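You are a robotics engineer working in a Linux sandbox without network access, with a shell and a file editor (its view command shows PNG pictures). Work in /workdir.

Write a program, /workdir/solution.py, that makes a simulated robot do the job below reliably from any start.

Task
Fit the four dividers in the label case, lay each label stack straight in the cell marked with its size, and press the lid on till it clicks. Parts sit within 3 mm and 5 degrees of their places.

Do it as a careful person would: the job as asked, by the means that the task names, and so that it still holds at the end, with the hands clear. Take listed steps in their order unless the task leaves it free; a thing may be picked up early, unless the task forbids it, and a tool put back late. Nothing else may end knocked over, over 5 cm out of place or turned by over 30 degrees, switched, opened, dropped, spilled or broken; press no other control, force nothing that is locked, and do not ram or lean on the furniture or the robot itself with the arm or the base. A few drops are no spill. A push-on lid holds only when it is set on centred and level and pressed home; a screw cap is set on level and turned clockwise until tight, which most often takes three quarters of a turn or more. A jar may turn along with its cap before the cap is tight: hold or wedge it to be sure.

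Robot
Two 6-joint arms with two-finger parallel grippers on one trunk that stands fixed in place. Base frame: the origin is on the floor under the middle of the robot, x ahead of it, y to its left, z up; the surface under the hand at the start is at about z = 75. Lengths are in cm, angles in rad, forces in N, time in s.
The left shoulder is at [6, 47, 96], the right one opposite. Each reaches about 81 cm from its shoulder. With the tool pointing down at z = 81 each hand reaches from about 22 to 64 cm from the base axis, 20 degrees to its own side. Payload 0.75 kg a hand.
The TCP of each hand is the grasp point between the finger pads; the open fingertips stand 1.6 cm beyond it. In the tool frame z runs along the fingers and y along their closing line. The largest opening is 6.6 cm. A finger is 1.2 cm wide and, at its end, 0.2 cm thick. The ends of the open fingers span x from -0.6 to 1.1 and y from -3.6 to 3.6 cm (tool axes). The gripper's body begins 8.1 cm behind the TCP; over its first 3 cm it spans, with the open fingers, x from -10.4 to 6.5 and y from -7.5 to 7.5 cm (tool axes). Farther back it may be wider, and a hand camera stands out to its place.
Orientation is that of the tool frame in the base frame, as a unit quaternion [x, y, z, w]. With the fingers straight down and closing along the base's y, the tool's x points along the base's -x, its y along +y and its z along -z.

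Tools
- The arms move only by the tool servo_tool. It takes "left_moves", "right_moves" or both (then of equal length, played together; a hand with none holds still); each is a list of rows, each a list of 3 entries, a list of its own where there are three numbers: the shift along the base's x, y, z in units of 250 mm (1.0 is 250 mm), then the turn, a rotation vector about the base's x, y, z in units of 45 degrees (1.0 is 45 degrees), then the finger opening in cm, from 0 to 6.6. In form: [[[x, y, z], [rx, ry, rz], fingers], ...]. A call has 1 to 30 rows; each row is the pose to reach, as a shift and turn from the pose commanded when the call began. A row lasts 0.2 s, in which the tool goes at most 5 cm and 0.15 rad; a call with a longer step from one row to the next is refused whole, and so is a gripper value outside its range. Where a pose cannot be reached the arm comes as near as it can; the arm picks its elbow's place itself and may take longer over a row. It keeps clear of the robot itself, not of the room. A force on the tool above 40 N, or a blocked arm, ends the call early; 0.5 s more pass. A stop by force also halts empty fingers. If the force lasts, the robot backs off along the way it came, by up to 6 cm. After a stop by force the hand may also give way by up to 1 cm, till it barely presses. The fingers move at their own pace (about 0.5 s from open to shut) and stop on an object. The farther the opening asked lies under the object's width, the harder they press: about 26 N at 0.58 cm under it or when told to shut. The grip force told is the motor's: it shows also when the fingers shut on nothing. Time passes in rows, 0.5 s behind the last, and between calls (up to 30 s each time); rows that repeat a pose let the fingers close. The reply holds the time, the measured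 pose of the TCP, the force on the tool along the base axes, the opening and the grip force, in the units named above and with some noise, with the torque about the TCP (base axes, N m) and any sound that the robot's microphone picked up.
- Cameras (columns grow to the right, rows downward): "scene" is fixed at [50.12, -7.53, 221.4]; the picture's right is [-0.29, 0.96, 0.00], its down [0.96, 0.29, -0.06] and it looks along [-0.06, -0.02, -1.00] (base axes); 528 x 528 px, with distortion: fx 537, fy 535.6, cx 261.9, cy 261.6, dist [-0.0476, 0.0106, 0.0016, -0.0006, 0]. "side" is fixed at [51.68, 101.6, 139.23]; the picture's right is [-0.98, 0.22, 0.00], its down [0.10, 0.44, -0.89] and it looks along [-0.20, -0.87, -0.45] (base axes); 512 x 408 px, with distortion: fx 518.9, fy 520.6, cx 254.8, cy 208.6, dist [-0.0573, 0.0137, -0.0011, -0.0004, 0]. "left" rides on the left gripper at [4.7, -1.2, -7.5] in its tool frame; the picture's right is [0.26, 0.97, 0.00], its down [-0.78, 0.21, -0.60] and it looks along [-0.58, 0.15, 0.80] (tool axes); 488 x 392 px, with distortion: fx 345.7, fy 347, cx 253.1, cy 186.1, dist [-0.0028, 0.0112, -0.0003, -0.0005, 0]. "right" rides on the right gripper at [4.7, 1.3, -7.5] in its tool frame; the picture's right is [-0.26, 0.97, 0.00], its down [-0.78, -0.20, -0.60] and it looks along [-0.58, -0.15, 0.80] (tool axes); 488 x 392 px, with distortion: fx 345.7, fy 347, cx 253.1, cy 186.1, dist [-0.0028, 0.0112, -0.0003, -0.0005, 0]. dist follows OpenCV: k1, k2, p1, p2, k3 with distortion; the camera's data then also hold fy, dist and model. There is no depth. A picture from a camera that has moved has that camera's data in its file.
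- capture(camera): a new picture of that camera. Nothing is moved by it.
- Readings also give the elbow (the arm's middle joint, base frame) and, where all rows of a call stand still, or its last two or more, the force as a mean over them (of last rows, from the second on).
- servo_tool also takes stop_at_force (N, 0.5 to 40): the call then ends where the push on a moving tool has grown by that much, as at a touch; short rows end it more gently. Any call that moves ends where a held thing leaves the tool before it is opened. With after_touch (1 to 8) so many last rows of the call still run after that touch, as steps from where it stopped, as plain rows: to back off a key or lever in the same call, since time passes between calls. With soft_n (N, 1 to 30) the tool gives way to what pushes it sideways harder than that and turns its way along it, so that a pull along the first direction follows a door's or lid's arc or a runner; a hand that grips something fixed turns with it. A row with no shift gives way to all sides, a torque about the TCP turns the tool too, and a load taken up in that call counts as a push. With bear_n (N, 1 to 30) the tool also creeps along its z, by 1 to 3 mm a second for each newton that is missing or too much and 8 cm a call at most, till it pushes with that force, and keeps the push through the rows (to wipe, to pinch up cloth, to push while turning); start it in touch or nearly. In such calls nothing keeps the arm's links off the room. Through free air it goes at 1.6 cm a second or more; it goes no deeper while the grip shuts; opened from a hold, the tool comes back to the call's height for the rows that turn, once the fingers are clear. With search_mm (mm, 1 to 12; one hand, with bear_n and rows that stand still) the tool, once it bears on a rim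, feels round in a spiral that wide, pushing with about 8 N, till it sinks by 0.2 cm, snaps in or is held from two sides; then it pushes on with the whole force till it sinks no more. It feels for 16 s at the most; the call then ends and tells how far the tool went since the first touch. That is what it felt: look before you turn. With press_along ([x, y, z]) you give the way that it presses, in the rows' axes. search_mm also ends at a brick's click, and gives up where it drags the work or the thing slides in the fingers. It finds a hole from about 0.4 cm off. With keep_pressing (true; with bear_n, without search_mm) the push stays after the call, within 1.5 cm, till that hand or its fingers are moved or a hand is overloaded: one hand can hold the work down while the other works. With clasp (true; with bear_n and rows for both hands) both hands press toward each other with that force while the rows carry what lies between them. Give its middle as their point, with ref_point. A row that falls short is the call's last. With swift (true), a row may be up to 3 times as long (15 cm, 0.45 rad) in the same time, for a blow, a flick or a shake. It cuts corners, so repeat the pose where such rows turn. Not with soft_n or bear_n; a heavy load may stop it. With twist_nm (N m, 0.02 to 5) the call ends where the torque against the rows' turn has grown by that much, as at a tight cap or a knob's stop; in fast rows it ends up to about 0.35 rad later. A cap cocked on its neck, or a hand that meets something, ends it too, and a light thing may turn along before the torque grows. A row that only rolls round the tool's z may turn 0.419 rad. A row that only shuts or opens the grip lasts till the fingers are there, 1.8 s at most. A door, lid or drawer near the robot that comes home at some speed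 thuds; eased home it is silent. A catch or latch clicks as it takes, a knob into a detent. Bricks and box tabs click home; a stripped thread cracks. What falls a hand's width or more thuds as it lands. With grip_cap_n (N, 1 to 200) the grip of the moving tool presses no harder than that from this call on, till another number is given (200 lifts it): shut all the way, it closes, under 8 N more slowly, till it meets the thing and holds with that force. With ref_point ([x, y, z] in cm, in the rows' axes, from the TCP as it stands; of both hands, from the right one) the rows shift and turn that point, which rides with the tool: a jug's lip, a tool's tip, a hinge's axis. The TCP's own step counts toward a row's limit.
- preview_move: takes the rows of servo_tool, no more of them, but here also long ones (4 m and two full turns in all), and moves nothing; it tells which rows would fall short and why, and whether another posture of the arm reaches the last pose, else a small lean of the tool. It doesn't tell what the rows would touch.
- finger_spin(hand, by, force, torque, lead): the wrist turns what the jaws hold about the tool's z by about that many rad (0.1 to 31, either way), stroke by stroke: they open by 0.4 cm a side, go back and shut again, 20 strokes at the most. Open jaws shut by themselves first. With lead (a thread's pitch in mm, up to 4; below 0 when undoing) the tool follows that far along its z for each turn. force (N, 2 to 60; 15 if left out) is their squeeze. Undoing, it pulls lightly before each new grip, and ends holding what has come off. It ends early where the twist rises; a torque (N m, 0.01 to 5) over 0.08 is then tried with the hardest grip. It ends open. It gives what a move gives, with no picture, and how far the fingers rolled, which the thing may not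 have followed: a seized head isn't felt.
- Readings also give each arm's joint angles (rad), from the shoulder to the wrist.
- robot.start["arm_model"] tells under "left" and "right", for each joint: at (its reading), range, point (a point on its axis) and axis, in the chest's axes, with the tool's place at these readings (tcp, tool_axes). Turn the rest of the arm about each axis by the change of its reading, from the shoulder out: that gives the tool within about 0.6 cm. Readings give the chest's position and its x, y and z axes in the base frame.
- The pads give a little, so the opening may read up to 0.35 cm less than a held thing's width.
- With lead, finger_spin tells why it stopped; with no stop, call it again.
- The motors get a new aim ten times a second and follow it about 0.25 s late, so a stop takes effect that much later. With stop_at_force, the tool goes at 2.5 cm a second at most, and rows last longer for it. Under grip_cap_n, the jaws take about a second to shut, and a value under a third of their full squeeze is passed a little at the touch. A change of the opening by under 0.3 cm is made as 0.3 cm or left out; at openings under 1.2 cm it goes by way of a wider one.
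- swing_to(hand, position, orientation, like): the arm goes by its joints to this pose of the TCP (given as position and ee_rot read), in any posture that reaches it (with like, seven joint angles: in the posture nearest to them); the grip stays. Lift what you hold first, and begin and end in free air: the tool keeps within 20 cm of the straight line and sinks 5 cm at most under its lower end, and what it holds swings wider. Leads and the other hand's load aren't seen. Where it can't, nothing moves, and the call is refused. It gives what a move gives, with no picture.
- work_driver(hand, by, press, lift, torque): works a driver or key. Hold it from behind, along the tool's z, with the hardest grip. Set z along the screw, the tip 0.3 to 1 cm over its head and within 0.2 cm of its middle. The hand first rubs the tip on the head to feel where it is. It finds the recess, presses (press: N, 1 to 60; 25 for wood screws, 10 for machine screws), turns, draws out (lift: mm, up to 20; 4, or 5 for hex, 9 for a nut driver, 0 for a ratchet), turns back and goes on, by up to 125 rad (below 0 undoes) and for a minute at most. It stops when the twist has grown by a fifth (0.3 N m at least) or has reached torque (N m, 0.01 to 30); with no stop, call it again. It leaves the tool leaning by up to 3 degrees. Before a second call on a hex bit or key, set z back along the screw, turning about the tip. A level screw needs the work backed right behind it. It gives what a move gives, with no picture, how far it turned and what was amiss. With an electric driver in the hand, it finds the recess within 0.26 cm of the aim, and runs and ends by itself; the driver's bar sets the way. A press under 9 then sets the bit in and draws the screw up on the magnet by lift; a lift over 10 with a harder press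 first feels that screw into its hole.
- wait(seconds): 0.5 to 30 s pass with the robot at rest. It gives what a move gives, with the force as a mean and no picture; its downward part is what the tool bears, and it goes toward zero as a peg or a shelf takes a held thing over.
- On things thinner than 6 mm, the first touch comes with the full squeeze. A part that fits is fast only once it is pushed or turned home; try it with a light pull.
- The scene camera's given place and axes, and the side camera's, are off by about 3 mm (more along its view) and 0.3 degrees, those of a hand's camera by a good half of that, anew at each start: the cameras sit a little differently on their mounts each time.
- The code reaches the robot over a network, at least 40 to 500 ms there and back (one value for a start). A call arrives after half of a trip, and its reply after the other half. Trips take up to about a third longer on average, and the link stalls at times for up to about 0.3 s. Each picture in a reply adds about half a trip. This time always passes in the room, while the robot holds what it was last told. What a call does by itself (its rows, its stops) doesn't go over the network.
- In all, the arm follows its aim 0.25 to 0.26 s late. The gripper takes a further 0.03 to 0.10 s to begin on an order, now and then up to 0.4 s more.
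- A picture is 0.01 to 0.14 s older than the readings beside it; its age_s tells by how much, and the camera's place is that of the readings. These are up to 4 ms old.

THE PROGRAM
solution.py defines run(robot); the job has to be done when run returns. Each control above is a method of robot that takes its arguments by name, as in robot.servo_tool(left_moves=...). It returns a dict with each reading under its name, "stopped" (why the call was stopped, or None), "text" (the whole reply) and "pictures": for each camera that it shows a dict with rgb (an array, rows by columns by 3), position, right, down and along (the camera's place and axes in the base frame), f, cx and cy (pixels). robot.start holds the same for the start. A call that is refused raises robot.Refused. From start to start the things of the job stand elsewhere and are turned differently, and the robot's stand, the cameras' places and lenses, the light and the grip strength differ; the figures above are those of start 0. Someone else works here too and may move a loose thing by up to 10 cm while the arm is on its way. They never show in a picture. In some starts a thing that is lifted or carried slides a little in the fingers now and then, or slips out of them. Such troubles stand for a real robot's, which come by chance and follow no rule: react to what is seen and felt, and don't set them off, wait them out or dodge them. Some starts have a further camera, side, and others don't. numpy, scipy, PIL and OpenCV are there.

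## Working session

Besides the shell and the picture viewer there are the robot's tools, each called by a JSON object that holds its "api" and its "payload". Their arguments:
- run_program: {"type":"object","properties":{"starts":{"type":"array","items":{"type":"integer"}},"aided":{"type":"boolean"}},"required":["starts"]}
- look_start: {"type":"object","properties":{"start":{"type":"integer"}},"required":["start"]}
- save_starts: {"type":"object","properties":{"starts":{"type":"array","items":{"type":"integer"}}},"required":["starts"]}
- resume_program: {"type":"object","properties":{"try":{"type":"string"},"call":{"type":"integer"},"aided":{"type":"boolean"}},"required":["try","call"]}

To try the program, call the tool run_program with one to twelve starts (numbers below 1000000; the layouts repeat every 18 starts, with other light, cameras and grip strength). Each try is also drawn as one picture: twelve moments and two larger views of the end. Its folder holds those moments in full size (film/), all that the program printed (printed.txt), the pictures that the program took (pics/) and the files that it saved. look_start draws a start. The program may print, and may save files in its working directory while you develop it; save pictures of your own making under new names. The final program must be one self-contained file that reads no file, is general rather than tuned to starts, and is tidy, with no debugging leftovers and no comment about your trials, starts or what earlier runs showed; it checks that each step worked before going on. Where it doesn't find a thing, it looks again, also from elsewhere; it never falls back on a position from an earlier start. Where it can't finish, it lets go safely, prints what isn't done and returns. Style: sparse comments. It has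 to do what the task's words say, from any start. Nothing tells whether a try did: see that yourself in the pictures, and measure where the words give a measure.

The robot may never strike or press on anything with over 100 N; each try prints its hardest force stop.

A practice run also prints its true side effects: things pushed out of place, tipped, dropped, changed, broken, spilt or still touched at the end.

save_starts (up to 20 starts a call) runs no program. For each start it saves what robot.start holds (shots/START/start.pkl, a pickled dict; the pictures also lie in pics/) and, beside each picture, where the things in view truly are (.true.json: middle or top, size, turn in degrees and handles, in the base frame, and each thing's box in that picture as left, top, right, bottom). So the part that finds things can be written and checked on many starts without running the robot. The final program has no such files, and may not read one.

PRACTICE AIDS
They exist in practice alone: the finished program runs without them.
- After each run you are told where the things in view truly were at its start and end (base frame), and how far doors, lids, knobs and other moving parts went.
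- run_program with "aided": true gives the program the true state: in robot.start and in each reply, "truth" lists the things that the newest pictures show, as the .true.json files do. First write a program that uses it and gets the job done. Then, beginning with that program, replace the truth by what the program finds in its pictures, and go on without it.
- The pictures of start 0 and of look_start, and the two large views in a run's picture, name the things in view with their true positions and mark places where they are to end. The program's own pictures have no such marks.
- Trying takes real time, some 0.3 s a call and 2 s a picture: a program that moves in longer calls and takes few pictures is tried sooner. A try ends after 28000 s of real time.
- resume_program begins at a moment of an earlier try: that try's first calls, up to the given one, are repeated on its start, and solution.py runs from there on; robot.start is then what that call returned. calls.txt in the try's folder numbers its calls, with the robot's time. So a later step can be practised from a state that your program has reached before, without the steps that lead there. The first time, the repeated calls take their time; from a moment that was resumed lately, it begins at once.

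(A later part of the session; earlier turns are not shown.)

```bash
cd /workdir; cat src/a_base.py src/b_see.py
```

```text
"""Fits the dividers, the label stacks and the lid of the label case. Lengths in cm."""
import contextlib
import itertools

import cv2
import numpy as np
from scipy.optimize import linear_sum_assignment
from scipy.spatial.transform import Rotation

X, Y, Z = np.eye(3)
NONE = np.zeros(3)
DEG = np.pi / 180
SIGNS = (-1, 1)
YAWS = np.arange(-30, 31, 3) * DEG

TABLE = 75.0
TRAY_FLOOR = TABLE + 0.4
CASE = np.array([15.6, 18.6, 3.0])
WALL, CASE_FLOOR, DEPTH = 0.3, 0.4, 2.6
PITCH = np.array([5.1, 6.1])
STACK = np.array([2.7, 4.8, 2.3])
BAND = 3.2
LONG, SHORT, THICK, HIGH = 17.9, 14.9, 0.3, 2.0
RACK_PITCH = 3.5
RACK, TRAY = np.array([20.0, 38.0]), np.array([20.0, 26.0])
LID = np.array([16.3, 19.3, 0.9])
HANDLE = np.array([1.35, 4.9, 3.2])
LID_SEAT = 2.4

# size: colour of its band and mark, and its cell
SIZES = {
    'L': ((45, 90, 185), (1, -1)), 'M': ((50, 140, 65), (1, 0)), 'S': ((235, 205, 45), (1, 1)),
    'XXXL': ((115, 65, 165), (0, -1)), 'XXL': ((230, 125, 40), (0, 0)), 'XL': ((205, 50, 48), (0, 1)),
    '6XL': ((230, 230, 230), (-1, -1)), '5XL': ((55, 160, 165), (-1, 0)), '4XL': ((235, 160, 190), (-1, 1)),
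}
DARK, SLATE, GREY, PALE, WHITE = (50, 50, 52), (90, 96, 108), (130, 132, 135), (185, 190, 190), (215, 220, 222)
BEIGE, SAND, BROWN, MILKY = (175, 168, 145), (160, 141, 103), (120, 101, 73), (150, 156, 168)


class Trouble(Exception):
    """A step did not work out."""


# ---------------------------------------------------------------- geometry

def turn(vector):
    return Rotation.from_rotvec(vector).as_matrix()


def pose(position=NONE, rotation=np.eye(3)):
    T = np.eye(4)
    T[:3, :3], T[:3, 3] = rotation, position
    return T


def flat(x, y, z, yaw=0.0):
    return pose((x, y, z), turn(Z * yaw))


def yaw_of(T):
    return np.arctan2(T[1, 0], T[0, 0])


def inv(T):
    return pose(-T[:3, :3].T @ T[:3, 3], T[:3, :3].T)


def apply(T, points):
    return np.asarray(points, float) @ T[:3, :3].T + T[:3, 3]


def twist(x):
    return pose(x[:3], turn(x[3:]))


def shifted(T, x):
    """T moved by x[:3] and turned about its own origin by x[3:], both in the outer axes."""
    return pose(T[:3, 3] + x[:3], turn(x[3:]) @ T[:3, :3])


def raised(T, height):
    return pose(Z * height) @ T


def diff(A, B):
    return np.r_[A[:3, 3] - B[:3, 3], Rotation.from_matrix(A[:3, :3] @ B[:3, :3].T).as_rotvec()]


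def spread(shift, angle):
    return np.r_[np.ones(3) * shift, np.ones(3) * angle * DEG]


def on_table(shift, angle):
    return np.array([shift, shift, 0.02, 0.1 * DEG, 0.1 * DEG, angle * DEG])


# ---------------------------------------------------------------- shapes

def edge(a, b, out, inner, outer, seen=NONE, unseen=NONE):
    """Points on an edge that shows while the face `seen` looks at the eye and the face `unseen` does not."""
    a, b = np.array(a, float), np.array(b, float)
    length = np.linalg.norm(b - a)
    count = int(np.clip(length / 0.2, 2, 8 + length * 1.5))
    return [np.r_[a + (b - a) * (k + 0.5) / count, (b - a) / length, out, inner, outer, seen, unseen, count ** -0.6]
            for k in range(count)]


def frame(centre, size, inner, outer, sign=1):
    """The four edges of a level rectangle."""
    rows = []
    for (u, v), s in itertools.product(((X, Y), (Y, X)), SIGNS):
        middle, half = centre + s * u * (u[:2] @ size[:2]) / 2, v * (v[:2] @ size[:2] / 2 - 0.15)
        rows += edge(middle - half, middle + half, s * sign * u, inner, outer)
    return rows


def outline(box, colour, ground, skip=lambda u, v: False):
    """The edges of a box that can be its silhouette."""
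    centre, size = box
    rows = []
    for (i, j), s, t in itertools.product(itertools.permutations(range(3), 2), SIGNS, SIGNS):
        u, v, w = s * np.eye(3)[i], t * np.eye(3)[j], np.eye(3)[3 - i - j]
        middle, half = centre + (u + v) * size / 2, w * np.maximum(size / 2 - 0.12, size / 5)
        if not skip(u, v):
            rows += edge(middle - half, middle + half, u + v, colour, ground, u, v)
    return rows


def block(x, y, bottom, size):
    return np.array([x, y, bottom + size[2] / 2]), np.array(size, float)


class Shape:
    """Edges, the shares of them that a fit must find, boxes that hide things, and a sketch from above."""

    def __init__(self, edges, least, boxes=(), sketch=()):
        rows = np.array(edges)
        self.point, self.along, self.out, self.inner, self.outer, self.seen, self.unseen = np.hsplit(rows[:, :21], 7)
        self.weight, self.least, self.boxes, self.sketch = rows[:, 21], least, boxes, sketch


def case_shape():
    edges = frame(Z * CASE[2], CASE, WHITE, DARK) + frame(Z * CASE[2], CASE - 2 * WALL, WHITE, GREY, -1)
    edges += outline(block(0, 0, 0, CASE), GREY, DARK, lambda u, v: u[2] + v[2] > 0)
    sketch = [(0, 0, *(CASE[:2] + 2), DARK), (0, 0, *CASE[:2], PALE)]
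    for colour, cell in SIZES.values():
        x, y = PITCH * cell
        mark = np.array([x, y, CASE_FLOOR + 0.07])
        edges += frame(mark, (3.59, 4.59), GREY, PALE)
        if np.ptp(colour):
            edges += frame(mark, (3.4, 4.4), colour, [np.mean(colour)] * 3)
        sketch.append((x, y, 3.6, 4.6, colour))
    boxes = []
    for s in SIGNS:
        boxes += [block(s * (CASE[0] - WALL) / 2, 0, 0, (WALL, CASE[1], CASE[2])),
                  block(0, s * (CASE[1] - WALL) / 2, 0, (CASE[0], WALL, CASE[2]))]
        for t in SIGNS:
            boxes += [block(s * 7.3, t * PITCH[1] / 2, CASE_FLOOR, (0.4, 0.9, 1.9)),
                      block(s * PITCH[0] / 2, t * 8.8, CASE_FLOOR, (0.9, 0.4, 1.9))]
    return Shape(edges, (0.6, 0.42), boxes, sketch)


def stack_shape(colour):
    width, length, height = STACK
    end = (length - BAND) / 2
    edges = outline(block(0, 0, 0, (width, BAND, height)), colour, GREY, lambda u, v: u[1] or v[1] or u[2] + v[2] < 1)
    for s in SIGNS:
        edges += outline(block(0, s * (length - end) / 2, 0, (width - 0.06, end, height - 0.03)), DARK, GREY,
                         lambda u, v: s * (u[1] + v[1]) < 0 or u[2] + v[2] < 0)
        y = s * BAND / 2
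        edges += edge((-1.2, y, height), (1.2, y, height), s * Y, colour, DARK, Z)
        for t in SIGNS:
            edges += edge((t * width / 2, y, 0.8), (t * width / 2, y, height - 0.2), s * Y, colour, DARK, t * X)
    sketch = [(0, 0, width + 2.4, length + 2, GREY), (0, 0, width, length, DARK), (0, 0, width, BAND, PALE)]
    return Shape(edges, (0.45, 0), [block(0, 0, 0, STACK)], sketch)


def band_shape(colour):
    """A stack in a hand or a cell, where only the top of its band stands out."""
    edges = frame(Z * STACK[2], (STACK[0] + 0.05, BAND + 0.03), colour, 0.3 * np.array(colour))
    shadow = block(0, 0, 0, (4.2, 5.2, 0.3))
    return Shape(edges, (0.5, 0), [block(0, 0, 0, STACK), shadow])


def divider_shape(length):
    box = block(0, 0, 0, (length, THICK, HIGH))
    edges = outline(box, DARK, BEIGE, lambda u, v: not (u[0] or v[0]))
    notch, half = PITCH[1] / 2 if length == LONG else PITCH[0] / 2, length / 2 - 0.15
    for (a, b), s in itertools.product(((-half, -notch - 0.5), (0.5 - notch, notch - 0.5), (notch + 0.5, half)), SIGNS):
        y = s * THICK / 2
        edges += edge((a, y, HIGH), (b, y, HIGH), s * Y + Z, SLATE, SAND, Z, s * Y)
        edges += edge((a, y, HIGH), (b, y, HIGH), s * Y - Z, SLATE, BROWN, Z, -s * Y)
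        edges += edge((a, y, 0), (b, y, 0), s * Y - Z, DARK, BEIGE, s * Y, -Z)
    return Shape(edges, (0.35, 0), [box])


def lid_shape(ground):
    """A milky plate on a dark skirt; on pale ground, only the skirt shows through the plate's far edges."""
    cap, foot = block(0, 0, 0, LID - 0.3 * Z), LID[2] + 0.12
    handle = block(0, 0, foot, HANDLE - Z * foot)
    edges = outline(handle, DARK, PALE) + outline(cap, DARK, GREY, lambda u, v: v[2] >= 0)
    for u, s in itertools.product((X, Y), SIGNS):
        plate = (s * u / 2 + Z) * LID + np.outer(SIGNS, (X + Y - u) * (LID / 2 - 0.4))
        skirt = plate - 0.3 * Z
        edges += edge(*skirt, s * u - Z, GREY, DARK, s * u) + edge(*plate, s * u - Z, MILKY, GREY, Z, -s * u)
        edges += edge(*(plate if ground == DARK else skirt), s * u + Z, MILKY, ground, Z, s * u)
    return Shape(edges, (0.45, 0), [cap, handle], [(0, 0, 11, 14, PALE), (0, 0, *HANDLE[:2], SLATE)])


def fingers_shape(gap):
    edges = []
    for s in SIGNS:
        front, back = np.array([0.79, s * gap / 2, 1.75]), np.array([-0.19, s * (gap / 2 - 0.01), 1.74])
        outer, rise, fall = front + s * 0.175 * Y, np.array([0.199, s * 0.441, -1]), np.array([-0.365, s * 0.101, -1])
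        edges += edge(front + 0.15 * (back - front), front + 0.85 * (back - front), -s * Y, DARK, PALE)
        edges += edge(outer + 0.2 * rise, outer + 3 * rise, (1, s * 0.5, 0.5), DARK, PALE)
        edges += edge(back + 0.2 * fall, back + 4 * fall, -s * Y, DARK, PALE)
    return Shape(edges, (0.55, 0))


def finger_hulls(gap):
    hulls = []
    for s in SIGNS:
        hulls.append([(x + dx * d, s * (gap / 2 + y + dy * d), 1.75 - d)
                      for d in (0, 7.5) for x, dx in ((0.79, 0.2), (-0.19, -0.365)) for y, dy in ((0, 0.1), (0.18, 0.44))])
        hulls.append([(x, s * (gap / 2 + y), z)
                      for x, z in ((2.25, -3.85), (2.8, -4.4), (3.1, -6.5), (0, -6.5), (0, -4)) for y in (0.58, 3.4)])
    return hulls


BODY_HULLS = [list(itertools.product(*ranges)) for ranges in (
    ((-3.5, 3.5), (-7.5, 7.5), (-12, -6)), ((-10.4, 6.5), (-2.8, 2.8), (-14, -7.5)), ((-4, 4), (-4, 4), (-24, -10)))]


# ---------------------------------------------------------------- pictures

HUE = np.eye(3) - 1 / 3  # takes the lightness out of a colour, and with it the shadows


def sample(image, uv):
    grid = uv.reshape(len(uv), -1, 2).astype(np.float32)
    values = cv2.remap(image, grid, None, cv2.INTER_LINEAR, borderMode=cv2.BORDER_REPLICATE)
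    return values.reshape(uv.shape[:-1] + image.shape[2:])


def tone(rgb):
    return np.log(np.asarray(rgb, np.float32) + 20)


def channels(rgb):
    """Lightness and two axes of hue."""
    return tone(rgb) @ np.float32([[0.33, 1, 0.55], [0.33, -1, 0.55], [0.33, 0, -1.1]])


def brightness(rgb):
    return tone(rgb).max(-1)


def unit(v):
    return v / (np.linalg.norm(v, axis=-1, keepdims=True) + 1e-9)


class View:
    def __init__(self, picture, camera):
        self.camera, self.rgb = camera, picture['rgb'].astype(np.float32)
        self.focal = np.array([picture['f'], picture.get('fy', picture['f'])])
        self.centre, self.dist = np.array([picture['cx'], picture['cy']]), picture.get('dist', np.zeros(5))
        self.sharp = cv2.GaussianBlur(self.rgb, (0, 0), 0.6)
        self.soft = tone(cv2.GaussianBlur(self.rgb, (0, 0), 1.2))
        self.mask = np.zeros(self.rgb.shape[:2], np.uint8)

    def project(self, points):
        p = apply(inv(self.camera.pose), points)
        x, y = np.moveaxis(p[..., :2] / np.maximum(p[..., 2:], 0.5), -1, 0)
        r = np.minimum(x * x + y * y, 2)
        k1, k2, p1, p2, k3 = self.dist
        gain = 1 + r * (k1 + r * (k2 + r * k3))
        bent = [x * gain + 2 * p1 * x * y + p2 * (r + 2 * x * x), y * gain + p1 * (r + 2 * y * y) + 2 * p2 * x * y]
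        return np.stack(bent, -1) * self.focal + self.centre

    def cover(self, T, hulls):
        for hull in hulls:
            points = apply(T, hull)
            if apply(inv(self.camera.pose), points)[:, 2].max() > 1:
                corners = cv2.convexHull(np.round(self.project(points)).astype(np.int32))
                cv2.fillConvexPoly(self.mask, corners, 1)
                cv2.polylines(self.mask, [corners], True, 1, 6)

    def free(self, uv):
        height, width = self.mask.shape
        u, v = np.moveaxis(np.round(uv).astype(int), -1, 0)
        inside = (u >= 2) & (u < width - 2) & (v >= 2) & (v < height - 2)
        return inside & (self.mask[np.clip(v, 0, height - 1), np.clip(u, 0, width - 1)] == 0)

    def find_edges(self, uv, normal, contrast, reach):
        """Offset along the normal, and trust, of the nearest step in colour of the expected kind."""
        s = np.arange(-reach - 1.5, reach + 1.6, 0.5)
        across = np.array([-1.5, 0, 1.5])[:, None] * (normal[:, ::-1] * (-1, 1))[:, None, None]
        points = uv[:, None, None] + s[:, None, None] * normal[:, None, None] + across
        hue = contrast @ HUE
        kinds = np.stack([unit(contrast), unit(hue) * (np.linalg.norm(hue, axis=1, keepdims=True) > 40)], 2)
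        level = sample(self.sharp, points).mean(2) @ kinds
        slope = (level[:, 2:] - level[:, :-2]).max(2) * self.free(points[:, 1:-1, 1])
        before, here, after, s = slope[:, :-2], slope[:, 1:-1], slope[:, 2:], s[2:-2]
        merit = (here >= before) * (here > after) * np.sqrt(np.maximum(here, 0)) * np.exp(-0.6 * (s / reach) ** 2)
        best = np.arange(len(uv)), merit.argmax(1)
        a, b, c = before[best], here[best], after[best]
        offset = s[best[1]] + 0.5 * np.clip(0.5 * (a - c) / np.minimum(a - 2 * b + c, -1e-6), -1, 1)
        return offset, (merit[best] > 0) * np.clip((b - 2.5) / 8, 0, 1)

    def match(self, uv, normal, contrast, weight, reach):
        """Scores and shifts at which the edges lie best on the picture."""
        line = np.arange(-reach, reach + 1, 2)
        shifts = np.stack(np.meshgrid(line, line), -1).reshape(-1, 2)
        at = uv[:, None] + shifts
        step = sample(self.soft, at + 2 * normal[:, None]) - sample(self.soft, at - 2 * normal[:, None])
        merit = 0
        for got, wanted, least in ((step, contrast, 0), (step @ HUE, contrast @ HUE, 0.25)):
            size = np.linalg.norm(wanted, axis=1, keepdims=True)
            along = np.maximum((got * unit(wanted)[:, None]).sum(2), 0) * (size > least)
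            alike = along / (np.linalg.norm(got, axis=2) + 0.03)
            merit = np.maximum(merit, np.minimum(along / (0.5 * size + 1e-6), 1) * alike ** 4)
        score = weight @ (merit * self.free(at)) * (1 - 0.15 * (shifts ** 2).sum(1) / reach ** 2)
        peak = score == cv2.dilate(score.reshape(len(line), -1), np.ones((5, 5))).ravel()
        return [(score[k], shifts[k]) for k in np.argsort(-score * peak)[:3] if peak[k]]


class Plan:
    """A picture from above as a map of the table at one height."""
    ORIGIN, EXTENT, SCALE = np.array([15.0, -85.0]), (62, 140), 4

    def __init__(self, view, height):
        x, y = np.indices(np.multiply(self.EXTENT, self.SCALE)) / self.SCALE + self.ORIGIN[:, None, None]
        self.xy = np.stack([x, y], -1)
        uv = view.project(np.stack([x, y, np.full_like(x, height)], -1))
        self.rgb, self.shown = sample(view.sharp, uv), view.free(uv)

    def scores(self, sketch, yaws, look=channels):
        """For each place, how well the sketch fits there and at which yaw."""
        half = np.max([(abs(x) + w / 2, abs(y) + h / 2) for x, y, w, h, _ in sketch], 0)
        rows, cols = np.int32(half * self.SCALE)
        grid = np.moveaxis(np.mgrid[-rows:rows + 1, -cols:cols + 1], 0, -1) / self.SCALE
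        padded = cv2.copyMakeBorder(look(self.rgb), rows, rows, cols, cols, cv2.BORDER_REPLICATE)
        scores = []
        for yaw in yaws:
            local = grid @ turn(Z * yaw)[:2, :2]
            image = np.ones(grid.shape[:2] + (3,)) * sketch[0][4]
            for x, y, w, h, colour in sketch:
                inside = np.clip((np.array([w, h]) / 2 - abs(local - (x, y))) * self.SCALE + 0.5, 0, 1)
                image += inside.prod(2)[..., None] * (colour - image)
            pattern = look(cv2.GaussianBlur(image, (0, 0), 0.9))
            scores.append(cv2.matchTemplate(padded, pattern, cv2.TM_CCOEFF_NORMED))
        return np.max(scores, 0) * self.shown, np.asarray(yaws)[np.argmax(scores, 0)]

    def plain(self, size):
        """Where the ground is pale and not strongly coloured."""
        mean = cv2.blur(self.rgb, (size * self.SCALE,) * 2)
        return (mean.min(2) > 0.6 * mean.max(2)) & (mean.mean(2) > 0.5 * np.percentile(self.rgb.mean(2), 97))

    def hue(self):
        hue = cv2.blur(channels(self.rgb), (9, 7))[..., 1:]
        return hue - 0.6 * np.median(hue[(abs(hue).max(2) < 0.2) & self.plain(2)], 0)

    def banded(self):
        """Where a patch between dark ends is brighter or more coloured than the ground."""
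        light = brightness(self.rgb)
        patch = cv2.blur(cv2.morphologyEx(light, cv2.MORPH_CLOSE, np.ones((4, 4))), (7, 7))
        dark = cv2.erode(cv2.blur(light, (1, 7)), np.ones((3, 5)))
        ends = np.max([np.roll(dark, 8 * s, 1) for s in SIGNS], 0)
        ground = cv2.dilate(cv2.medianBlur(np.uint8(self.rgb[..., 1]), 33), np.ones((25, 25)))
        ground = tone(np.maximum(ground, 0.45 * np.percentile(self.rgb, 98)))
        colour = np.linalg.norm(self.hue(), axis=2)
        return np.clip((patch - ends) / 0.4, 0, 1) * np.clip((patch - ground + colour - 0.05) / 0.25, 0, 1)

    def likeness(self, places, colours):
        """How near the hue at each place is to each colour, which glare may pale."""
        got = self.hue()[tuple(np.int32((places - self.ORIGIN) * self.SCALE).T)]
        full = channels(colours)[:, None, 1:]
        strength = np.minimum(np.maximum((got * unit(full)).sum(2), 0.16), 1.1 * np.linalg.norm(full, axis=2))
        miss = np.linalg.norm(got - strength[..., None] * unit(full), axis=2)
        return 1 / (1 + (miss / (0.08 + 0.12 * strength)) ** 3)

    def inside(self, T, size):
        return (abs((self.xy - T[:2, 3]) @ T[:2, :2]) < size[:2] / 2).all(2)

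    def best(self, score, yaw):
        at = np.unravel_index(score.argmax(), score.shape)
        return score[at], self.xy[at], yaw[at]

    def peaks(self, score, yaw, count, apart):
        for _ in range(count):
            peak = self.best(score, yaw)
            score = score * (np.linalg.norm(self.xy - peak[1], axis=2) > apart)
            yield peak
```

```bash
cd /workdir; cat src/c_world.py
```

```text
# ---------------------------------------------------------------- what is where

class Body:
    """A pose in a parent body, with its place in the world's filter."""

    def __init__(self, world, name, shapes=(), size=NONE, parent=None, local=None):
        self.world, self.name, self.shapes, self.parent, self.local = world, name, shapes, parent, local
        self.size, self.length, self.width = np.array(size), max(size[:2]), min(size[:2])
        self.slot, self.play, self.source = world.enter(self), on_table(0.7, 3), None

    @property
    def pose(self):
        return self.parent.pose @ self.local if self.parent else self.local

    @property
    def loose(self):
        return self.parent in (None, self.world.table)

    @property
    def shape(self):
        """A second shape tells how the thing looks in a hand or in the case."""
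        return self.shapes[0 if self.loose else -1]

    def across(self, grasp):
        """Its size along the closing line of a tool at `grasp` in its frame."""
        return self.size[abs(grasp[:2, 1]).argmax()]

    def put(self, T, sigma, parent=None):
        self.parent = parent or self.world.table
        self.local = inv(self.parent.pose) @ T
        self.world.loosen(self.slot, sigma, keep=0)

    def loosen(self, sigma):
        self.world.loosen(self.slot, sigma)

    def nudge(self, x):
        if self.local is not None:
            self.local = self.local @ twist(x[self.slot])

    def motions(self):
        """For each part of the state that moves the body: slot, centre of turning and the twist it causes."""
        T = self.pose
        return [(self.slot, T[:3, 3], np.kron(np.eye(2), T[:3, :3]))] + (self.parent.motions() if self.parent else [])


class Sighting:
    """The edge points of some bodies that a view should show."""

    def __init__(self, view, bodies, solids):
        eye, parts = view.camera.pose, []
        for k, body in enumerate(bodies):
            shape, T = body.shape, body.pose
            to_eye = unit(apply(inv(T), eye[:3, 3]) - shape.point)
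            shown = ((to_eye * shape.seen).sum(1) > 0.02) | ~shape.seen.any(1)
            shown &= ((to_eye * shape.unseen).sum(1) < 0.02) | ~shape.unseen.any(1)
            points = apply(T, shape.point)
            uv, depth = view.project(points), apply(inv(eye), points)[:, 2]
            step = 0.02 * view.focal[0] / np.maximum(depth, 1)
            along, out = (view.project(apply(T, shape.point + 0.02 * d)) - uv for d in (shape.along, shape.out))
            normal = unit(along)[:, ::-1] * (-1, 1)
            side = (out * normal).sum(1)
            shown &= (depth > 2) & view.free(uv) & (np.linalg.norm(along, axis=1) > 0.2 * step) & (abs(side) > 0.1 * step)
            shown[shown] = ~self.hidden(eye[:3, 3], points[shown], solids)
            columns = (np.full(len(uv), k), shape.point, uv, uv - 10 * out, normal * np.sign(side)[:, None],
                       shape.inner, shape.outer, shape.weight)
            parts.append([column[shown] for column in columns])
        self.bodies = bodies
        self.owner, self.point, self.uv, self.inside, self.normal, self.inner, self.outer, self.weight = map(np.concatenate, zip(*parts))
        self.contrast = tone(self.outer) - tone(self.inner)

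    @staticmethod
    def hidden(eye, points, solids):
        hit, distance = np.zeros(len(points), bool), np.linalg.norm(points - eye, axis=1)
        for T, size in solids:
            start = apply(inv(T), eye)
            ray = apply(inv(T), points) - start + 1e-9
            a, b = (-size / 2 - start) / ray, (size / 2 - start) / ray
            enter, leave = np.minimum(a, b).max(1), np.maximum(a, b).min(1)
            hit |= ((np.minimum(leave, 1) - enter) * distance > 0.08) & (leave > 0)
        return hit

    def shares(self, good):
        """The share of good points: in all, in the worst direction and on the worst body."""
        spans = [(self.normal.T * self.weight * part) @ self.normal + 0.1 * np.eye(2) for part in (1, good)]
        wanted, found = (np.bincount(self.owner, self.weight * part) + 2 for part in (1, good))
        worst = np.linalg.eigvals(np.linalg.solve(*spans)).real.min()
        return np.average(good, weights=self.weight), worst, min(found / wanted)

    def right_hues(self, view):
        """The share of the coloured edges that have their colour inside."""
        rgb = sample(view.sharp, self.inside)
        want, got = channels(self.inner)[:, 1:], channels(rgb)[:, 1:]
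        strength = (want ** 2).sum(1)
        bleached = (rgb.max(1) > 245) & (self.inner.max(1) > 220)
        gain = np.clip((got * want).sum(1) / (strength + 1e-6), 0.3 * ~bleached, 1.2)
        right = np.linalg.norm(got - gain[:, None] * want, axis=1) < 0.28
        coloured = (strength > 0.1) | (self.inner.min(1) > 225)
        return right[coloured].mean() if coloured.sum() > 8 else 1.0

    def points(self):
        poses = np.array([body.pose for body in self.bodies])[self.owner]
        return np.einsum('nij,nj->ni', poses[:, :3, :3], self.point) + poses[:, :3, 3]

    def jacobian(self, view, direction, size):
        """How the points move in the picture, along `direction`, with the state."""
        points = self.points()
        uv = view.project(points)
        slope = np.stack([((view.project(points + 1e-3 * e) - uv) * direction).sum(1) / 1e-3 for e in (X, Y, Z)], 1)
        H = np.zeros((len(points), size))
        for body, share in [(view.camera, -np.ones(len(uv)))] + [(b, self.owner == k) for k, b in enumerate(self.bodies)]:
            for slot, centre, motion in body.motions():
                H[:, slot] += share[:, None] * (np.c_[slope, np.cross(points - centre, slope)] @ motion)
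        return uv, H


class World:
    """A Kalman filter over the arms' errors, the cameras' mounts and the poses of all things."""

    def __init__(self):
        self.members, self.cov = [], np.zeros((0, 0))
        self.table = Body(self, 'table', local=pose())  # carries the scene camera's error
        self.table.loosen(np.array([0.7, 0.7, 0, 0, 0, 0.3 * DEG]))

    def enter(self, member):
        if member not in self.members:
            self.members.append(member)
        self.cov = np.pad(self.cov, (0, 6))
        return slice(len(self.cov) - 6, len(self.cov))

    def loosen(self, slot, sigma, keep=1.0):
        self.cov[slot] *= keep
        self.cov[:, slot] *= keep
        self.cov[slot, slot] += np.diag(np.square(sigma))

    def nudge(self, x):
        for member in self.members:
            member.nudge(x)

    def solids(self):
        return [(body.pose @ pose(centre), size) for body in self.members
                if isinstance(body, Body) and body.shapes and body.local is not None for centre, size in body.shape.boxes]

    def search(self, view, seen):
        """Guesses at where the edge points lie in the picture, within what is known of their places; the best first."""
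        few = np.linspace(0, len(seen.uv) - 1, min(len(seen.uv), 150)).astype(int)
        points, weight = seen.points(), seen.weight[few]
        middle, arm = points.mean(0), seen.uv - seen.uv.mean(0)
        H = np.stack([seen.jacobian(view, e, len(self.cov))[1] for e in np.eye(2)], 1)
        shift, radius = H.mean(0), np.sqrt((arm ** 2).sum(1).mean())
        reach = 2 * int(np.clip(1.5 * np.sqrt(np.linalg.eigvalsh(shift @ self.cov @ shift.T)[1]) + 2, 2, 40))

        def steps(flow):
            slope = np.einsum('ni,nik->k', flow, H) / (arm ** 2).sum()
            count = int(min(2.5 * np.sqrt(slope @ self.cov @ slope), 0.3) * radius / 3 + 0.5)
            return 3 / radius * np.arange(-count, count + 1)

        def trials(angles, zooms):
            for angle, zoom in itertools.product(angles, zooms):
                uv = view.project((1 + zoom) * (points - middle) @ turn(Z * angle).T + middle)
                for score, offset in view.match(uv[few], seen.normal[few], seen.contrast[few], weight, reach):
                    yield score, angle, uv + offset

        guesses = sorted(trials(steps(arm[:, ::-1] * (-1, 1)), [0]), key=lambda guess: -guess[0])
        guesses = sorted([*trials([guesses[0][1]], steps(arm)), *guesses], key=lambda guess: -guess[0])
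        distinct = []
        for score, _, uv in guesses:
            if score >= 0.6 * guesses[0][0] and all(np.linalg.norm(uv - other, axis=1).mean() > 6 for other in distinct):
                distinct.append(uv)
        return distinct[:4]

    def refine(self, view, seen, found):
        """Fits the edges from a guess. Gives the merit, the correction and the covariance, and leaves the state as it was."""
        before, size = [dict(vars(member)) for member in self.members], len(self.cov)
        x = np.zeros(size)

        def restore():
            for member, state in zip(self.members, before):
                vars(member).update(state)

        def solve(H, miss, weight):
            gain = np.eye(size) + (H.T * weight) @ H @ self.cov
            pull = np.linalg.solve(gain, (H.T * weight) @ (miss + H @ x))
            x[:] = self.cov @ pull
            restore()
            self.nudge(x)
            return gain, x @ pull

        for _ in range(2):
            (uv, across), (_, down) = (seen.jacobian(view, e, size) for e in np.eye(2))
            solve(np.r_[across, down], (found - uv).T.ravel(), 1 / len(uv))
        for reach in (6, 4, 2.5, 2):
            seen = Sighting(view, seen.bodies, self.solids())
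            if len(seen.uv) < 12:
                restore()
                return 0, x, None
            offset, trust = view.find_edges(seen.uv, seen.normal, seen.outer - seen.inner, reach)
            found = seen.uv + offset[:, None] * seen.normal
            for _ in range(3):
                uv, H = seen.jacobian(view, seen.normal, size)
                miss = ((found - uv) * seen.normal).sum(1)
                gain, surprise = solve(H, miss, trust / (1 + (3.5 * miss / reach) ** 2) ** 2)
        shares = seen.shares((abs(miss) < 1.2) & (trust > 0.1))
        hues = seen.right_hues(view)
        sound = np.greater_equal(shares, (*seen.bodies[0].shape.least, 0.28)).all() and surprise < 80 and hues > 0.45
        DEV.fit(locals())  #DEV
        restore()
        return sound * shares[0] * hues * (1 - surprise / 200), x, self.cov @ np.linalg.inv(gain)

    def fit(self, view, *bodies):
        """Corrects the state by the bodies' edges in the view, allowing for a push or a slide since they were last seen."""
        seen, best = Sighting(view, bodies, self.solids()), (0, None, None)
        if len(seen.uv) < 12:
            return False
        for play, odds in ((0.07, 1), (1, 0.7)):
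            if best[0] < 0.9 * odds:
                for body in bodies:
                    body.loosen(play * body.play)
                for found in self.search(view, seen):
                    merit, x, cov = self.refine(view, seen, found)
                    best = max(best, (odds * merit, x, cov), key=lambda result: result[0])
                    if merit > 0.8:
                        break
        merit, x, cov = best
        if merit:
            self.nudge(x)
            self.cov = (cov + cov.T) / 2
        return merit > 0


# ---------------------------------------------------------------- arms

DOWN = np.diag([-1.0, 1.0, -1.0])
TIP = np.array([0.3, 0, 1.75])
UPPER_ARM, FOREARM, HAND = np.array([5.97, 0, 29.98]), 30.0, 19.95
REACH, NEAR = 58.3, 38.5
HOUSING = [(-10.4, 0, -8.1), (0, -7.5, -8.1), (0, 7.5, -8.1)]
TRUNK = (83, 83.5, 92, 98), (22, 17.7, 14.7, 0)  # heights, and how far ahead the housing has to stay there


def hand(tip, heading, tilt, lean=0.0):
    """Tool pose with the fingertips at `tip` and the wrist leaning by `tilt` toward `heading` and by `lean` to its left."""
    R = turn(Z * heading * DEG) @ turn(-X * lean * DEG) @ turn(Y * tilt * DEG) @ DOWN
    return pose(tip - R @ TIP, R)


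class Arm:
    """Moves the true tool, as the filter knows it, and makes up for the joints' dead bands."""
    DEAD_BAND = np.array([3.0, 14.0, 6.5, 2.0, 3.0, 2.0]) / 1000
    COMPLIANCE = 4.5e-5
    WOBBLE = spread(0.07, 0.25)

    def __init__(self, robot, world, name):
        self.robot, self.world, self.name, self.side = robot, world, name, 1 if name == 'left' else -1
        self.shoulder = np.array([6.0, 47.0 * self.side, 96.0])
        self.offset, self.wobble, self.slack = np.zeros((3, 6))
        self.offset_slot, self.wobble_slot = world.enter(self), world.enter(self)
        world.loosen(self.offset_slot, np.array([1.2, 1.0, 1.2, 3.0, 1.5, 2.5]) * DEG)
        world.loosen(self.wobble_slot, self.WOBBLE)
        along = unit(np.array([-0.5765, 0.1533 * self.side, 0.8025]))
        right = unit(np.cross(along, Z))
        mount = pose((4.7, -1.25 * self.side, -7.5), np.c_[right, np.cross(along, right), along])
        self.camera = Body(world, 'camera', parent=self, local=mount)
        self.camera.loosen(spread(0.17, 0.15))
        self.fingers, self.fingers_seen = Body(world, 'fingers', parent=self, local=pose()), 0
        self.fingers.play = np.zeros(6)
        self.read(robot.start)
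        self.aim, self.opening, self.load = self.forward(self.q)[0], 6.6, None

    def forward(self, q):
        """Tool pose and Jacobian at these joint angles."""
        R, p, axes = np.eye(3), self.shoulder, []
        roll = -self.side * Z
        for angle, axis, link in zip(q, (roll, Y, Y, roll, Y, roll), (NONE, UPPER_ARM, FOREARM * Z, NONE, NONE, HAND * Z)):
            axes.append((p, R @ axis))
            R = R @ cv2.Rodrigues(axis * angle)[0]
            p = p + R @ link
        at, axis = np.swapaxes(axes, 0, 1)
        return pose(p, R), np.c_[np.cross(axis, p - at), axis].T

    def joints(self, T):
        """Joint angles for a tool pose, elbow up."""
        x, y, z = apply(T, -HAND * Z) - self.shoulder
        upper, span = np.linalg.norm(UPPER_ARM), np.linalg.norm((x, y, z))
        bend = np.arccos(np.clip((span ** 2 - upper ** 2 - FOREARM ** 2) / (2 * upper * FOREARM), -1, 1))
        pitch = np.arctan2(np.hypot(x, y), z) - np.arctan2(FOREARM * np.sin(bend), upper + FOREARM * np.cos(bend))
        bearing, kink = np.arctan2(y, x), np.arctan2(UPPER_ARM[0], UPPER_ARM[2])
        wrist = (turn(Z * bearing) @ turn(Y * (pitch + bend))).T @ T[:3, :3]
        a, b, c = Rotation.from_matrix(wrist).as_euler('ZYZ')
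        return np.array([-self.side * bearing, pitch - kink, bend + kink, -self.side * a, b, -self.side * c])

    def stretch(self, T):
        """Distance of the wrist from the shoulder."""
        return np.linalg.norm(apply(T, -HAND * Z) - self.shoulder)

    def reaches(self, T, margin=0.0):
        q, (x, _, z) = self.joints(T) - self.offset, apply(T, HOUSING).T
        if self.stretch(T) > REACH - margin or (x < np.interp(z - 0.3 * margin, *TRUNK) + margin).any():
            return False
        return q[1] < 1.15 and 0.25 < q[4] < 2.1 and abs(q[5]) < 2.95 - 0.05 * margin

    def within_reach(self, T):
        """T, drawn toward the shoulder as far as need be."""
        toward = unit((self.shoulder - apply(T, -HAND * Z)) * (1, 1, 0))
        return pose(toward * 1.03 * max(0, self.stretch(T) - REACH + 0.3)) @ T

    def read(self, reply):
        told = pose(reply[self.name + '_position'], Rotation.from_quat(reply[self.name + '_ee_rot']).as_matrix())
        self.q = self.joints(told)
        self.gap, self.force = reply[self.name + '_finger_gap'], np.array(reply[self.name + '_force'])
        self.nudge(np.zeros(len(self.world.cov)))

    def nudge(self, x):
        self.offset, self.wobble = self.offset + x[self.offset_slot], self.wobble + x[self.wobble_slot]
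        T, self.jacobian = self.forward(self.q + self.offset)
        self.pose = shifted(T, self.wobble)

    def motions(self):
        return [(self.offset_slot, self.pose[:3, 3], self.jacobian), (self.wobble_slot, self.pose[:3, 3], np.eye(6))]

    def plan(self, targets, pace):
        """Poses to command on the way through the targets: straight over short ways, by the joints over long ones."""
        way = diff(targets[-1], self.pose)
        keep = np.exp(-np.linalg.norm(way[:3]) / 10 - np.linalg.norm(way[3:]) / 0.4)
        self.world.loosen(self.wobble_slot, self.WOBBLE * np.sqrt(1.03 - keep ** 2), keep)
        self.wobble = self.wobble * keep
        path = [self.q + self.offset]
        for target in targets:
            first, last = path[-1], self.joints(shifted(target, -self.wobble))
            start = self.forward(first)[0]
            way = diff(self.forward(last)[0], start)
            angle = max(np.linalg.norm(way[3:]), abs(last - first)[5] - abs(last - first)[3])
            count = int(1.2 * max(np.linalg.norm(way[:3]) / pace, angle / min(0.135, pace / 8))) + 1
            straight = np.linalg.norm(way[:2]) < 6 and angle < 0.5
            for f in np.interp(np.arange(1, count + 1) / count, (0, 0.7, 1), (0, 0.84, 1)):
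                path.append(self.joints(shifted(start, way * f)) if straight else first + (last - first) * f)
        aims = [self.aim]
        for before, after in zip(path, path[1:]):
            slack, self.slack = self.slack, np.clip(self.slack + (after - before) / 0.001, -1, 1)
            reverses = pace < 2.5 and (self.DEAD_BAND * abs(self.slack - slack)).max() > 0.01
            for q in (before, after) if reverses else (after,):
                way = diff(self.forward(q - self.offset + self.DEAD_BAND * self.slack)[0], aims[-1])
                count = int(max(np.linalg.norm(way[:3]) / 4.95, np.linalg.norm(way[3:]) / 0.149)) + 1
                aims += [shifted(aims[-1], way * (k + 1) / count) for k in range(count)]
        return aims[1:]

    def harder(self, force):
        """The command that makes the tool, where it is, press down harder by this force."""
        return self.forward(self.joints(self.aim) - self.COMPLIANCE * force * self.jacobian[2])[0]

    def swivel(self, way):
        """The command that shifts the tool sideways and turns it about the upright by the wrist alone."""
        step = np.r_[NONE, np.linalg.solve(self.jacobian[[0, 1, 5], 3:], way[[0, 1, 5]])]
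        slack, self.slack = self.slack, np.clip(self.slack + step / 0.001, -1, 1)
        return self.forward(self.joints(self.aim) + step + self.DEAD_BAND * (self.slack - slack))[0]

    def row(self, aim):
        way = diff(aim, self.aim)
        return [list(way[:3] / 25), list(way[3:] / (np.pi / 4)), self.opening]

    def anchor(self, gain):
        """In free air, the arm's rest shows where its command lies."""
        self.aim = shifted(self.aim, gain * diff(self.forward(self.q + self.DEAD_BAND * self.slack)[0], self.aim))
```

```bash
cd /workdir; cat src/d_job.py
```

```text
# ---------------------------------------------------------------- the job

class Job:
    def __init__(self, robot):
        self.robot, self.world = robot, World()
        self.left, self.right = self.arms = [Arm(robot, self.world, name) for name in ('left', 'right')]
        scene = robot.start['pictures']['scene']
        mount = pose(scene['position'], np.c_[scene['right'], scene['down'], scene['along']])
        self.scene = Body(self.world, 'camera', parent=self.world.table, local=mount)
        self.case = Body(self.world, 'case', [case_shape()], (WALL, CASE[1]))
        self.lid = Body(self.world, 'lid', [lid_shape(BEIGE), lid_shape(DARK)], HANDLE)
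        self.stacks = [Body(self.world, size, [stack_shape(colour), band_shape(colour)], STACK)
                       for size, (colour, _) in SIZES.items()]
        self.dividers = [Body(self.world, name, [divider_shape(length)], (length, THICK))
                         for name, length in (('long divider', LONG), ('short divider', SHORT)) * 2]
        self.todo = self.dividers[::2] + self.dividers[1::2] + self.stacks + [self.lid]
        self.rack = self.tray = self.relay = self.doubted = None
        self.snapped = self.cramped = False

    # ---- moving

    def play(self, aims, pause=0, **options):
        """Commands each arm's list of poses; tells why it stopped early, if it did."""
        count = max(map(len, aims.values())) + pause
        aims = {arm: rows + rows[-1:] * (count - len(rows)) for arm, rows in aims.items()}
        for first in range(0, count, 30):
            moves = {arm.name + '_moves': [arm.row(aim) for aim in rows[first:first + 30]] for arm, rows in aims.items()}
            reply = self.robot.servo_tool(**moves, **options)
            self.snapped |= 'snap' in reply['text'] or 'click' in reply['text']
            DEV.reply = reply  #DEV
            for arm in self.arms:
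                arm.read(reply)
            for arm, rows in aims.items():
                arm.aim = rows[first:first + 30][-1]
            if reply['stopped']:
                for arm in aims:
                    arm.anchor(1.0)
                return reply['stopped']

    def move(self, ways, pace=4.2, touching=False, **options):
        """Takes each arm through its list of tool poses."""
        aims = {arm: arm.plan(targets, pace) if targets else [arm.aim] for arm, targets in ways.items()}
        stopped = self.play(aims, **options)
        DEV.move(locals())  #DEV
        for arm in self.arms:
            if arm.load and arm.gap < 0.4 * arm.load.width:
                thing, arm.load = arm.load, None
                thing.put(thing.pose, thing.play)
                thing.play = on_table(0.7, 3)
                raise Trouble('it left the fingers')
        if stopped:
            raise Trouble(stopped)
        if not touching:
            for arm in ways:
                arm.anchor(1.0 if len(aims[arm]) > 3 else 0.6)

    def go(self, arm, *targets, **options):
        self.move({arm: targets}, **options)

    def press(self, arm, force):
        """Bears down in steps till the arm feels this force or something snaps home."""
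        for _ in range(4 + int(force / 3)):
            lack = force - np.linalg.norm(arm.force)
            if lack < 1.5 or self.snapped or self.play({arm: [arm.harder(min(0.8 * lack, 4))]}, pause=1):
                break
            DEV.say('  press', arm.force, arm.pose[:3, 3], self.snapped)  #DEV

    def bear(self, arm, force):
        self.play({arm: [arm.harder(share * force) for share in (0.4, 0.7, 1)]}, pause=1)

    def settle(self, arm, target, shift, angle, tries=3):
        """Corrects the tool's pose till it lies within these limits, given along and across the fingers and in height."""
        level = turn(Z * yaw_of(target))
        for _ in range(tries):
            miss = diff(target, arm.pose)
            if (abs(miss[:3] @ level) < shift).all() and np.linalg.norm(miss[3:]) < angle * DEG:
                break
            self.go(arm, target, pace=2.0)

    def trim(self, arm, target, axes=(X, Y), tries=6):
        """Lines the tool up along these of its axes and in yaw with the wrist, whose joints have the least play."""
        level = np.array(axes) @ turn(Z * yaw_of(target)).T
        for _ in range(tries):
            miss = diff(target, arm.pose)
            miss[:3] = np.clip(level @ miss[:3], -0.4, 0.4) @ level
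            if np.linalg.norm(miss[:3]) + 8 * abs(miss[5]) < 0.09:
                break
            self.play({arm: [arm.swivel(0.85 * miss)]}, pause=1)
        DEV.say('    trim', _, level @ diff(target, arm.pose)[:3], diff(target, arm.pose)[5] / DEG)  #DEV

    def grip(self, arm, opening, **options):
        arm.opening = opening
        self.go(arm, touching=True, pause=1, **options)

    def lift(self, arm, height=3.0, pace=1.0):
        self.go(arm, arm.within_reach(raised(arm.pose, height)), pace=pace)

    def over(self, arm, target, height=TABLE + 11):
        """A way to the target that crosses the things at a safe height."""
        if np.linalg.norm(diff(target, arm.pose)[:2]) < 2:
            return [target]
        return [arm.within_reach(raised(T, height - T[2, 3])) for T in (arm.pose, target) if T[2, 3] < height - 0.5] + [target]

    def aside(self, arm, busy):
        """A waiting pose clear of the case and of the place where the other hand is busy."""
        y = 32 + max(arm.side * T[1, 3] for T in (self.case.pose, busy))
        return hand((34, arm.side * y, 90), 90 * arm.side, 20)

    def approach(self, arm, target):
        other = self.right if arm is self.left else self.left
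        self.move({arm: self.over(arm, arm.within_reach(target)), other: self.over(other, self.aside(other, target))})

    def park(self):
        """Takes the hands out of the scene camera's way, one after the other."""
        for arm in self.arms:
            self.go(arm, *self.over(arm, hand((3, 22 * arm.side, 98), 55 * arm.side, 0), TABLE + 18))

    # ---- looking

    def view(self, arm):
        view = View(self.robot.capture(camera=arm.name)['pictures'][arm.name], arm.camera)
        if arm.gap > 6 and arm.fingers_seen < 3:
            arm.fingers.shapes = [fingers_shape(arm.gap)]
            arm.fingers_seen += self.world.fit(view, arm.fingers)
        for other in self.arms:
            view.cover(other.pose, finger_hulls(other.gap) + (BODY_HULLS if other is not arm else []))
        return view

    def sight(self, arm, thing):
        """Measures a thing with this hand's camera; gives the view."""
        view, bodies = self.view(arm), self.kin(thing) if thing in self.dividers else [thing]
        self.doubted = None if self.world.fit(view, *bodies) else thing
        if self.doubted:
            raise Trouble(f'the {thing.name} is not where it was')
        return view

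    def aim_camera(self, arm, point, bearing, elevation, distance):
        """Tool pose whose camera sees the point from that side, just ahead of the open fingers."""
        away = turn(Z * bearing * DEG) @ turn(-Y * elevation * DEG) @ X
        right = turn(Z * bearing * DEG) @ -Y
        R = np.c_[right, np.cross(-away, right), -away] @ turn(-X * 7 * DEG)
        return arm.within_reach(pose(point + distance * away, R) @ inv(arm.camera.local))

    def watch_pose(self, bearing):
        return self.aim_camera(self.left, apply(self.case.pose, 2 * Z), bearing, 38, 31.5)

    def kin(self, thing):
        """The loose things of the same kind."""
        kind = next((group for group in (self.dividers, self.stacks) if thing in group), [thing])
        return [body for body in kind if body.loose]

    def overview(self, place=None, elevation=80):
        """A picture from above: the scene camera's, or a hand's from over a place."""
        self.park()
        if place is None:
            return View(self.robot.capture(camera='scene')['pictures']['scene'], self.scene)
        arm = self.left if place[1] > 0 else self.right
        self.go(arm, self.aim_camera(arm, place, 90 * arm.side, elevation, 38))
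        return self.view(arm)

    def overviews(self, missing, closer):
        if not closer:
            yield self.overview()
        for elevation in (88, 70):
            known = [body.pose[:3, 3] for body in self.kin(missing[0]) if body.local is not None]
            if known:
                yield self.overview(np.mean(known, 0), elevation)
        yield self.overview()
        middle = np.array([42, -10, TABLE]) if self.case.local is None else self.case.pose[:3, 3]
        for y in (-20, -38, 25, 0):
            yield self.overview(middle + y * Y)

    def survey(self, bodies, closer=False):
        """Finds things anew, looking from elsewhere for those that do not show."""
        missing = list(bodies)
        for view in self.overviews(missing, closer):
            for find in (self.find_case, self.find_dividers, self.find_lid, self.find_stacks):
                for body in find(view, missing):
                    missing.remove(body)
            if not missing:
                return
        raise Trouble('not found: ' + ', '.join(body.name for body in missing))

    def floor(self, xy):
        """Height of the ground at a place."""
        for T, size in ((self.rack, RACK), (self.tray, TRAY)):
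            if T is not None and (abs((xy - T[:2, 3]) @ T[:2, :2]) < size / 2).all():
                return TRAY_FLOOR
        return TABLE

    def find_case(self, view, wanted):
        if self.case not in wanted:
            return []
        sketch = list(self.case.shape.sketch)
        contents = [thing for thing in self.dividers + self.stacks if thing.parent is self.case]
        for thing in contents:
            sketch.append((*thing.local[:2, 3], *abs(thing.local[:2, :2]) @ thing.size[:2], DARK))
            if thing in self.stacks:
                sketch.append((*thing.local[:2, 3], STACK[0], BAND, SIZES[thing.name][0]))
        plan = Plan(view, TABLE + CASE_FLOOR + HIGH * len(contents) / 13)
        scores, turns = plan.scores(sketch, YAWS)
        if self.case.local is not None:
            scores *= np.linalg.norm(plan.xy - self.case.pose[:2, 3], axis=2) < 16
        score, xy, yaw = plan.best(scores, turns)
        DEV.say('case', score, xy, yaw / DEG)  #DEV
        if score < 0.4:
            return []
        self.case.put(flat(*xy, TABLE, yaw), on_table(0.3, 2))
        return [self.case]

    def find_lid(self, view, wanted):
        if self.lid not in wanted or self.rack is None:
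            return []
        plan = Plan(view, TRAY_FLOOR + HANDLE[2] - 0.5)
        scores, turns = plan.scores(self.lid.shape.sketch, YAWS)
        score, xy, yaw = plan.best(scores * plan.plain(10), turns)
        DEV.say('lid', score, xy, yaw / DEG)  #DEV
        if score < 0.5:
            return []
        self.lid.put(flat(*xy, self.floor(xy), yaw), on_table(0.45, 3))
        return [self.lid]

    def find_dividers(self, view, wanted):
        """The dividers stand in a row at the rack's left end."""
        slots = {divider: (1.5 - k) * RACK_PITCH for k, divider in enumerate(self.dividers) if divider in wanted}
        if not slots:
            return []
        plan, end = Plan(view, TRAY_FLOOR + 0.5 * HIGH), 2.5 * RACK_PITCH
        lines = [(0, y, divider.length, 0.4, DARK) for divider, y in slots.items()]
        rack = [(0, 0, RACK[0] + 3, 2 * end + 3, DARK), (0, -1, RACK[0], 2 * end + 2, BEIGE)]
        scores, turns = plan.scores([(0, 0, 17, 14, BEIGE)] + lines, YAWS / 2, brightness)
        scores = np.sqrt(scores.clip(0) * plan.scores(rack + lines, YAWS / 2)[0].clip(0))
        score, xy, yaw = plan.best(scores, turns)
        DEV.say('rack', score, xy, yaw / DEG)  #DEV
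        if score < 0.55:
            return []
        row = flat(*xy, TRAY_FLOOR, yaw)
        self.rack = row @ pose((end - RACK[1] / 2) * Y)
        for divider, y in slots.items():
            divider.put(row @ pose(y * Y), on_table(0.4, 2.5))
        return list(slots)

    def find_stacks(self, view, wanted):
        stacks = [stack for stack in self.stacks if stack in wanted]
        if not stacks:
            return []
        plan = Plan(view, TRAY_FLOOR + STACK[2] - 0.2)
        scores, turns = plan.scores(stacks[0].shape.sketch, YAWS[::2], brightness)
        scores *= plan.banded() * ~plan.inside(self.case.pose, CASE)
        for stack in self.stacks:
            if stack.loose and stack not in stacks:
                scores *= ~plan.inside(stack.pose, 1.5 * STACK)
        fits, places, yaws = map(np.array, zip(*plan.peaks(scores, turns, 60, 2.6)))
        merit = fits * plan.likeness(places, [SIZES[stack.name][0] for stack in stacks])
        merit *= merit > 0.2
        if self.tray is None:
            if merit.any(1).mean() < 0.5:
                return []
            self.tray = flat(*np.median(places[merit.argmax(1)[merit.any(1)]], 0), TRAY_FLOOR)
        merit *= np.linalg.norm(places - self.tray[:2, 3], axis=1) < 24
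        for row, stack in zip(merit, stacks):
            if stack.local is not None:
                row[np.linalg.norm(places - stack.pose[:2, 3], axis=1) < 2] *= 0.4 if stack is self.doubted else 2.5
        found = {stacks[k]: n for k, n in zip(*linear_sum_assignment(merit, maximize=True)) if merit[k, n]}
        if len(found) < len(stacks):  # a missing band may be one that glare has made look pale
            found = {stack: n for stack, n in found.items() if min(SIZES[stack.name][0]) < 150}
        for stack, n in found.items():
            stack.put(flat(*places[n], self.floor(places[n]), yaws[n]), on_table(0.4, 5))
            DEV.say(stack.name, merit[stacks.index(stack), n], places[n], yaws[n] / DEG)  #DEV
        return list(found)

    def calibrate(self, case):
        """Learns the arms' errors from the case, seen from two sides."""
        seen = []
        for near, heading, tilt, bearing in (((0, -1, 12), -90, 33, 125), ((-6, -2, 8), -35, 10, 90)):
            self.go(self.right, self.right.within_reach(hand(case.pose[:3, 3] + near, heading, tilt)))
            self.go(self.left, self.watch_pose(bearing))
            seen.append([self.world.fit(self.view(arm), case) for arm in (self.right, self.left)])
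        if not np.any(seen, 0).all():
            raise Trouble('it is not in sight')
```

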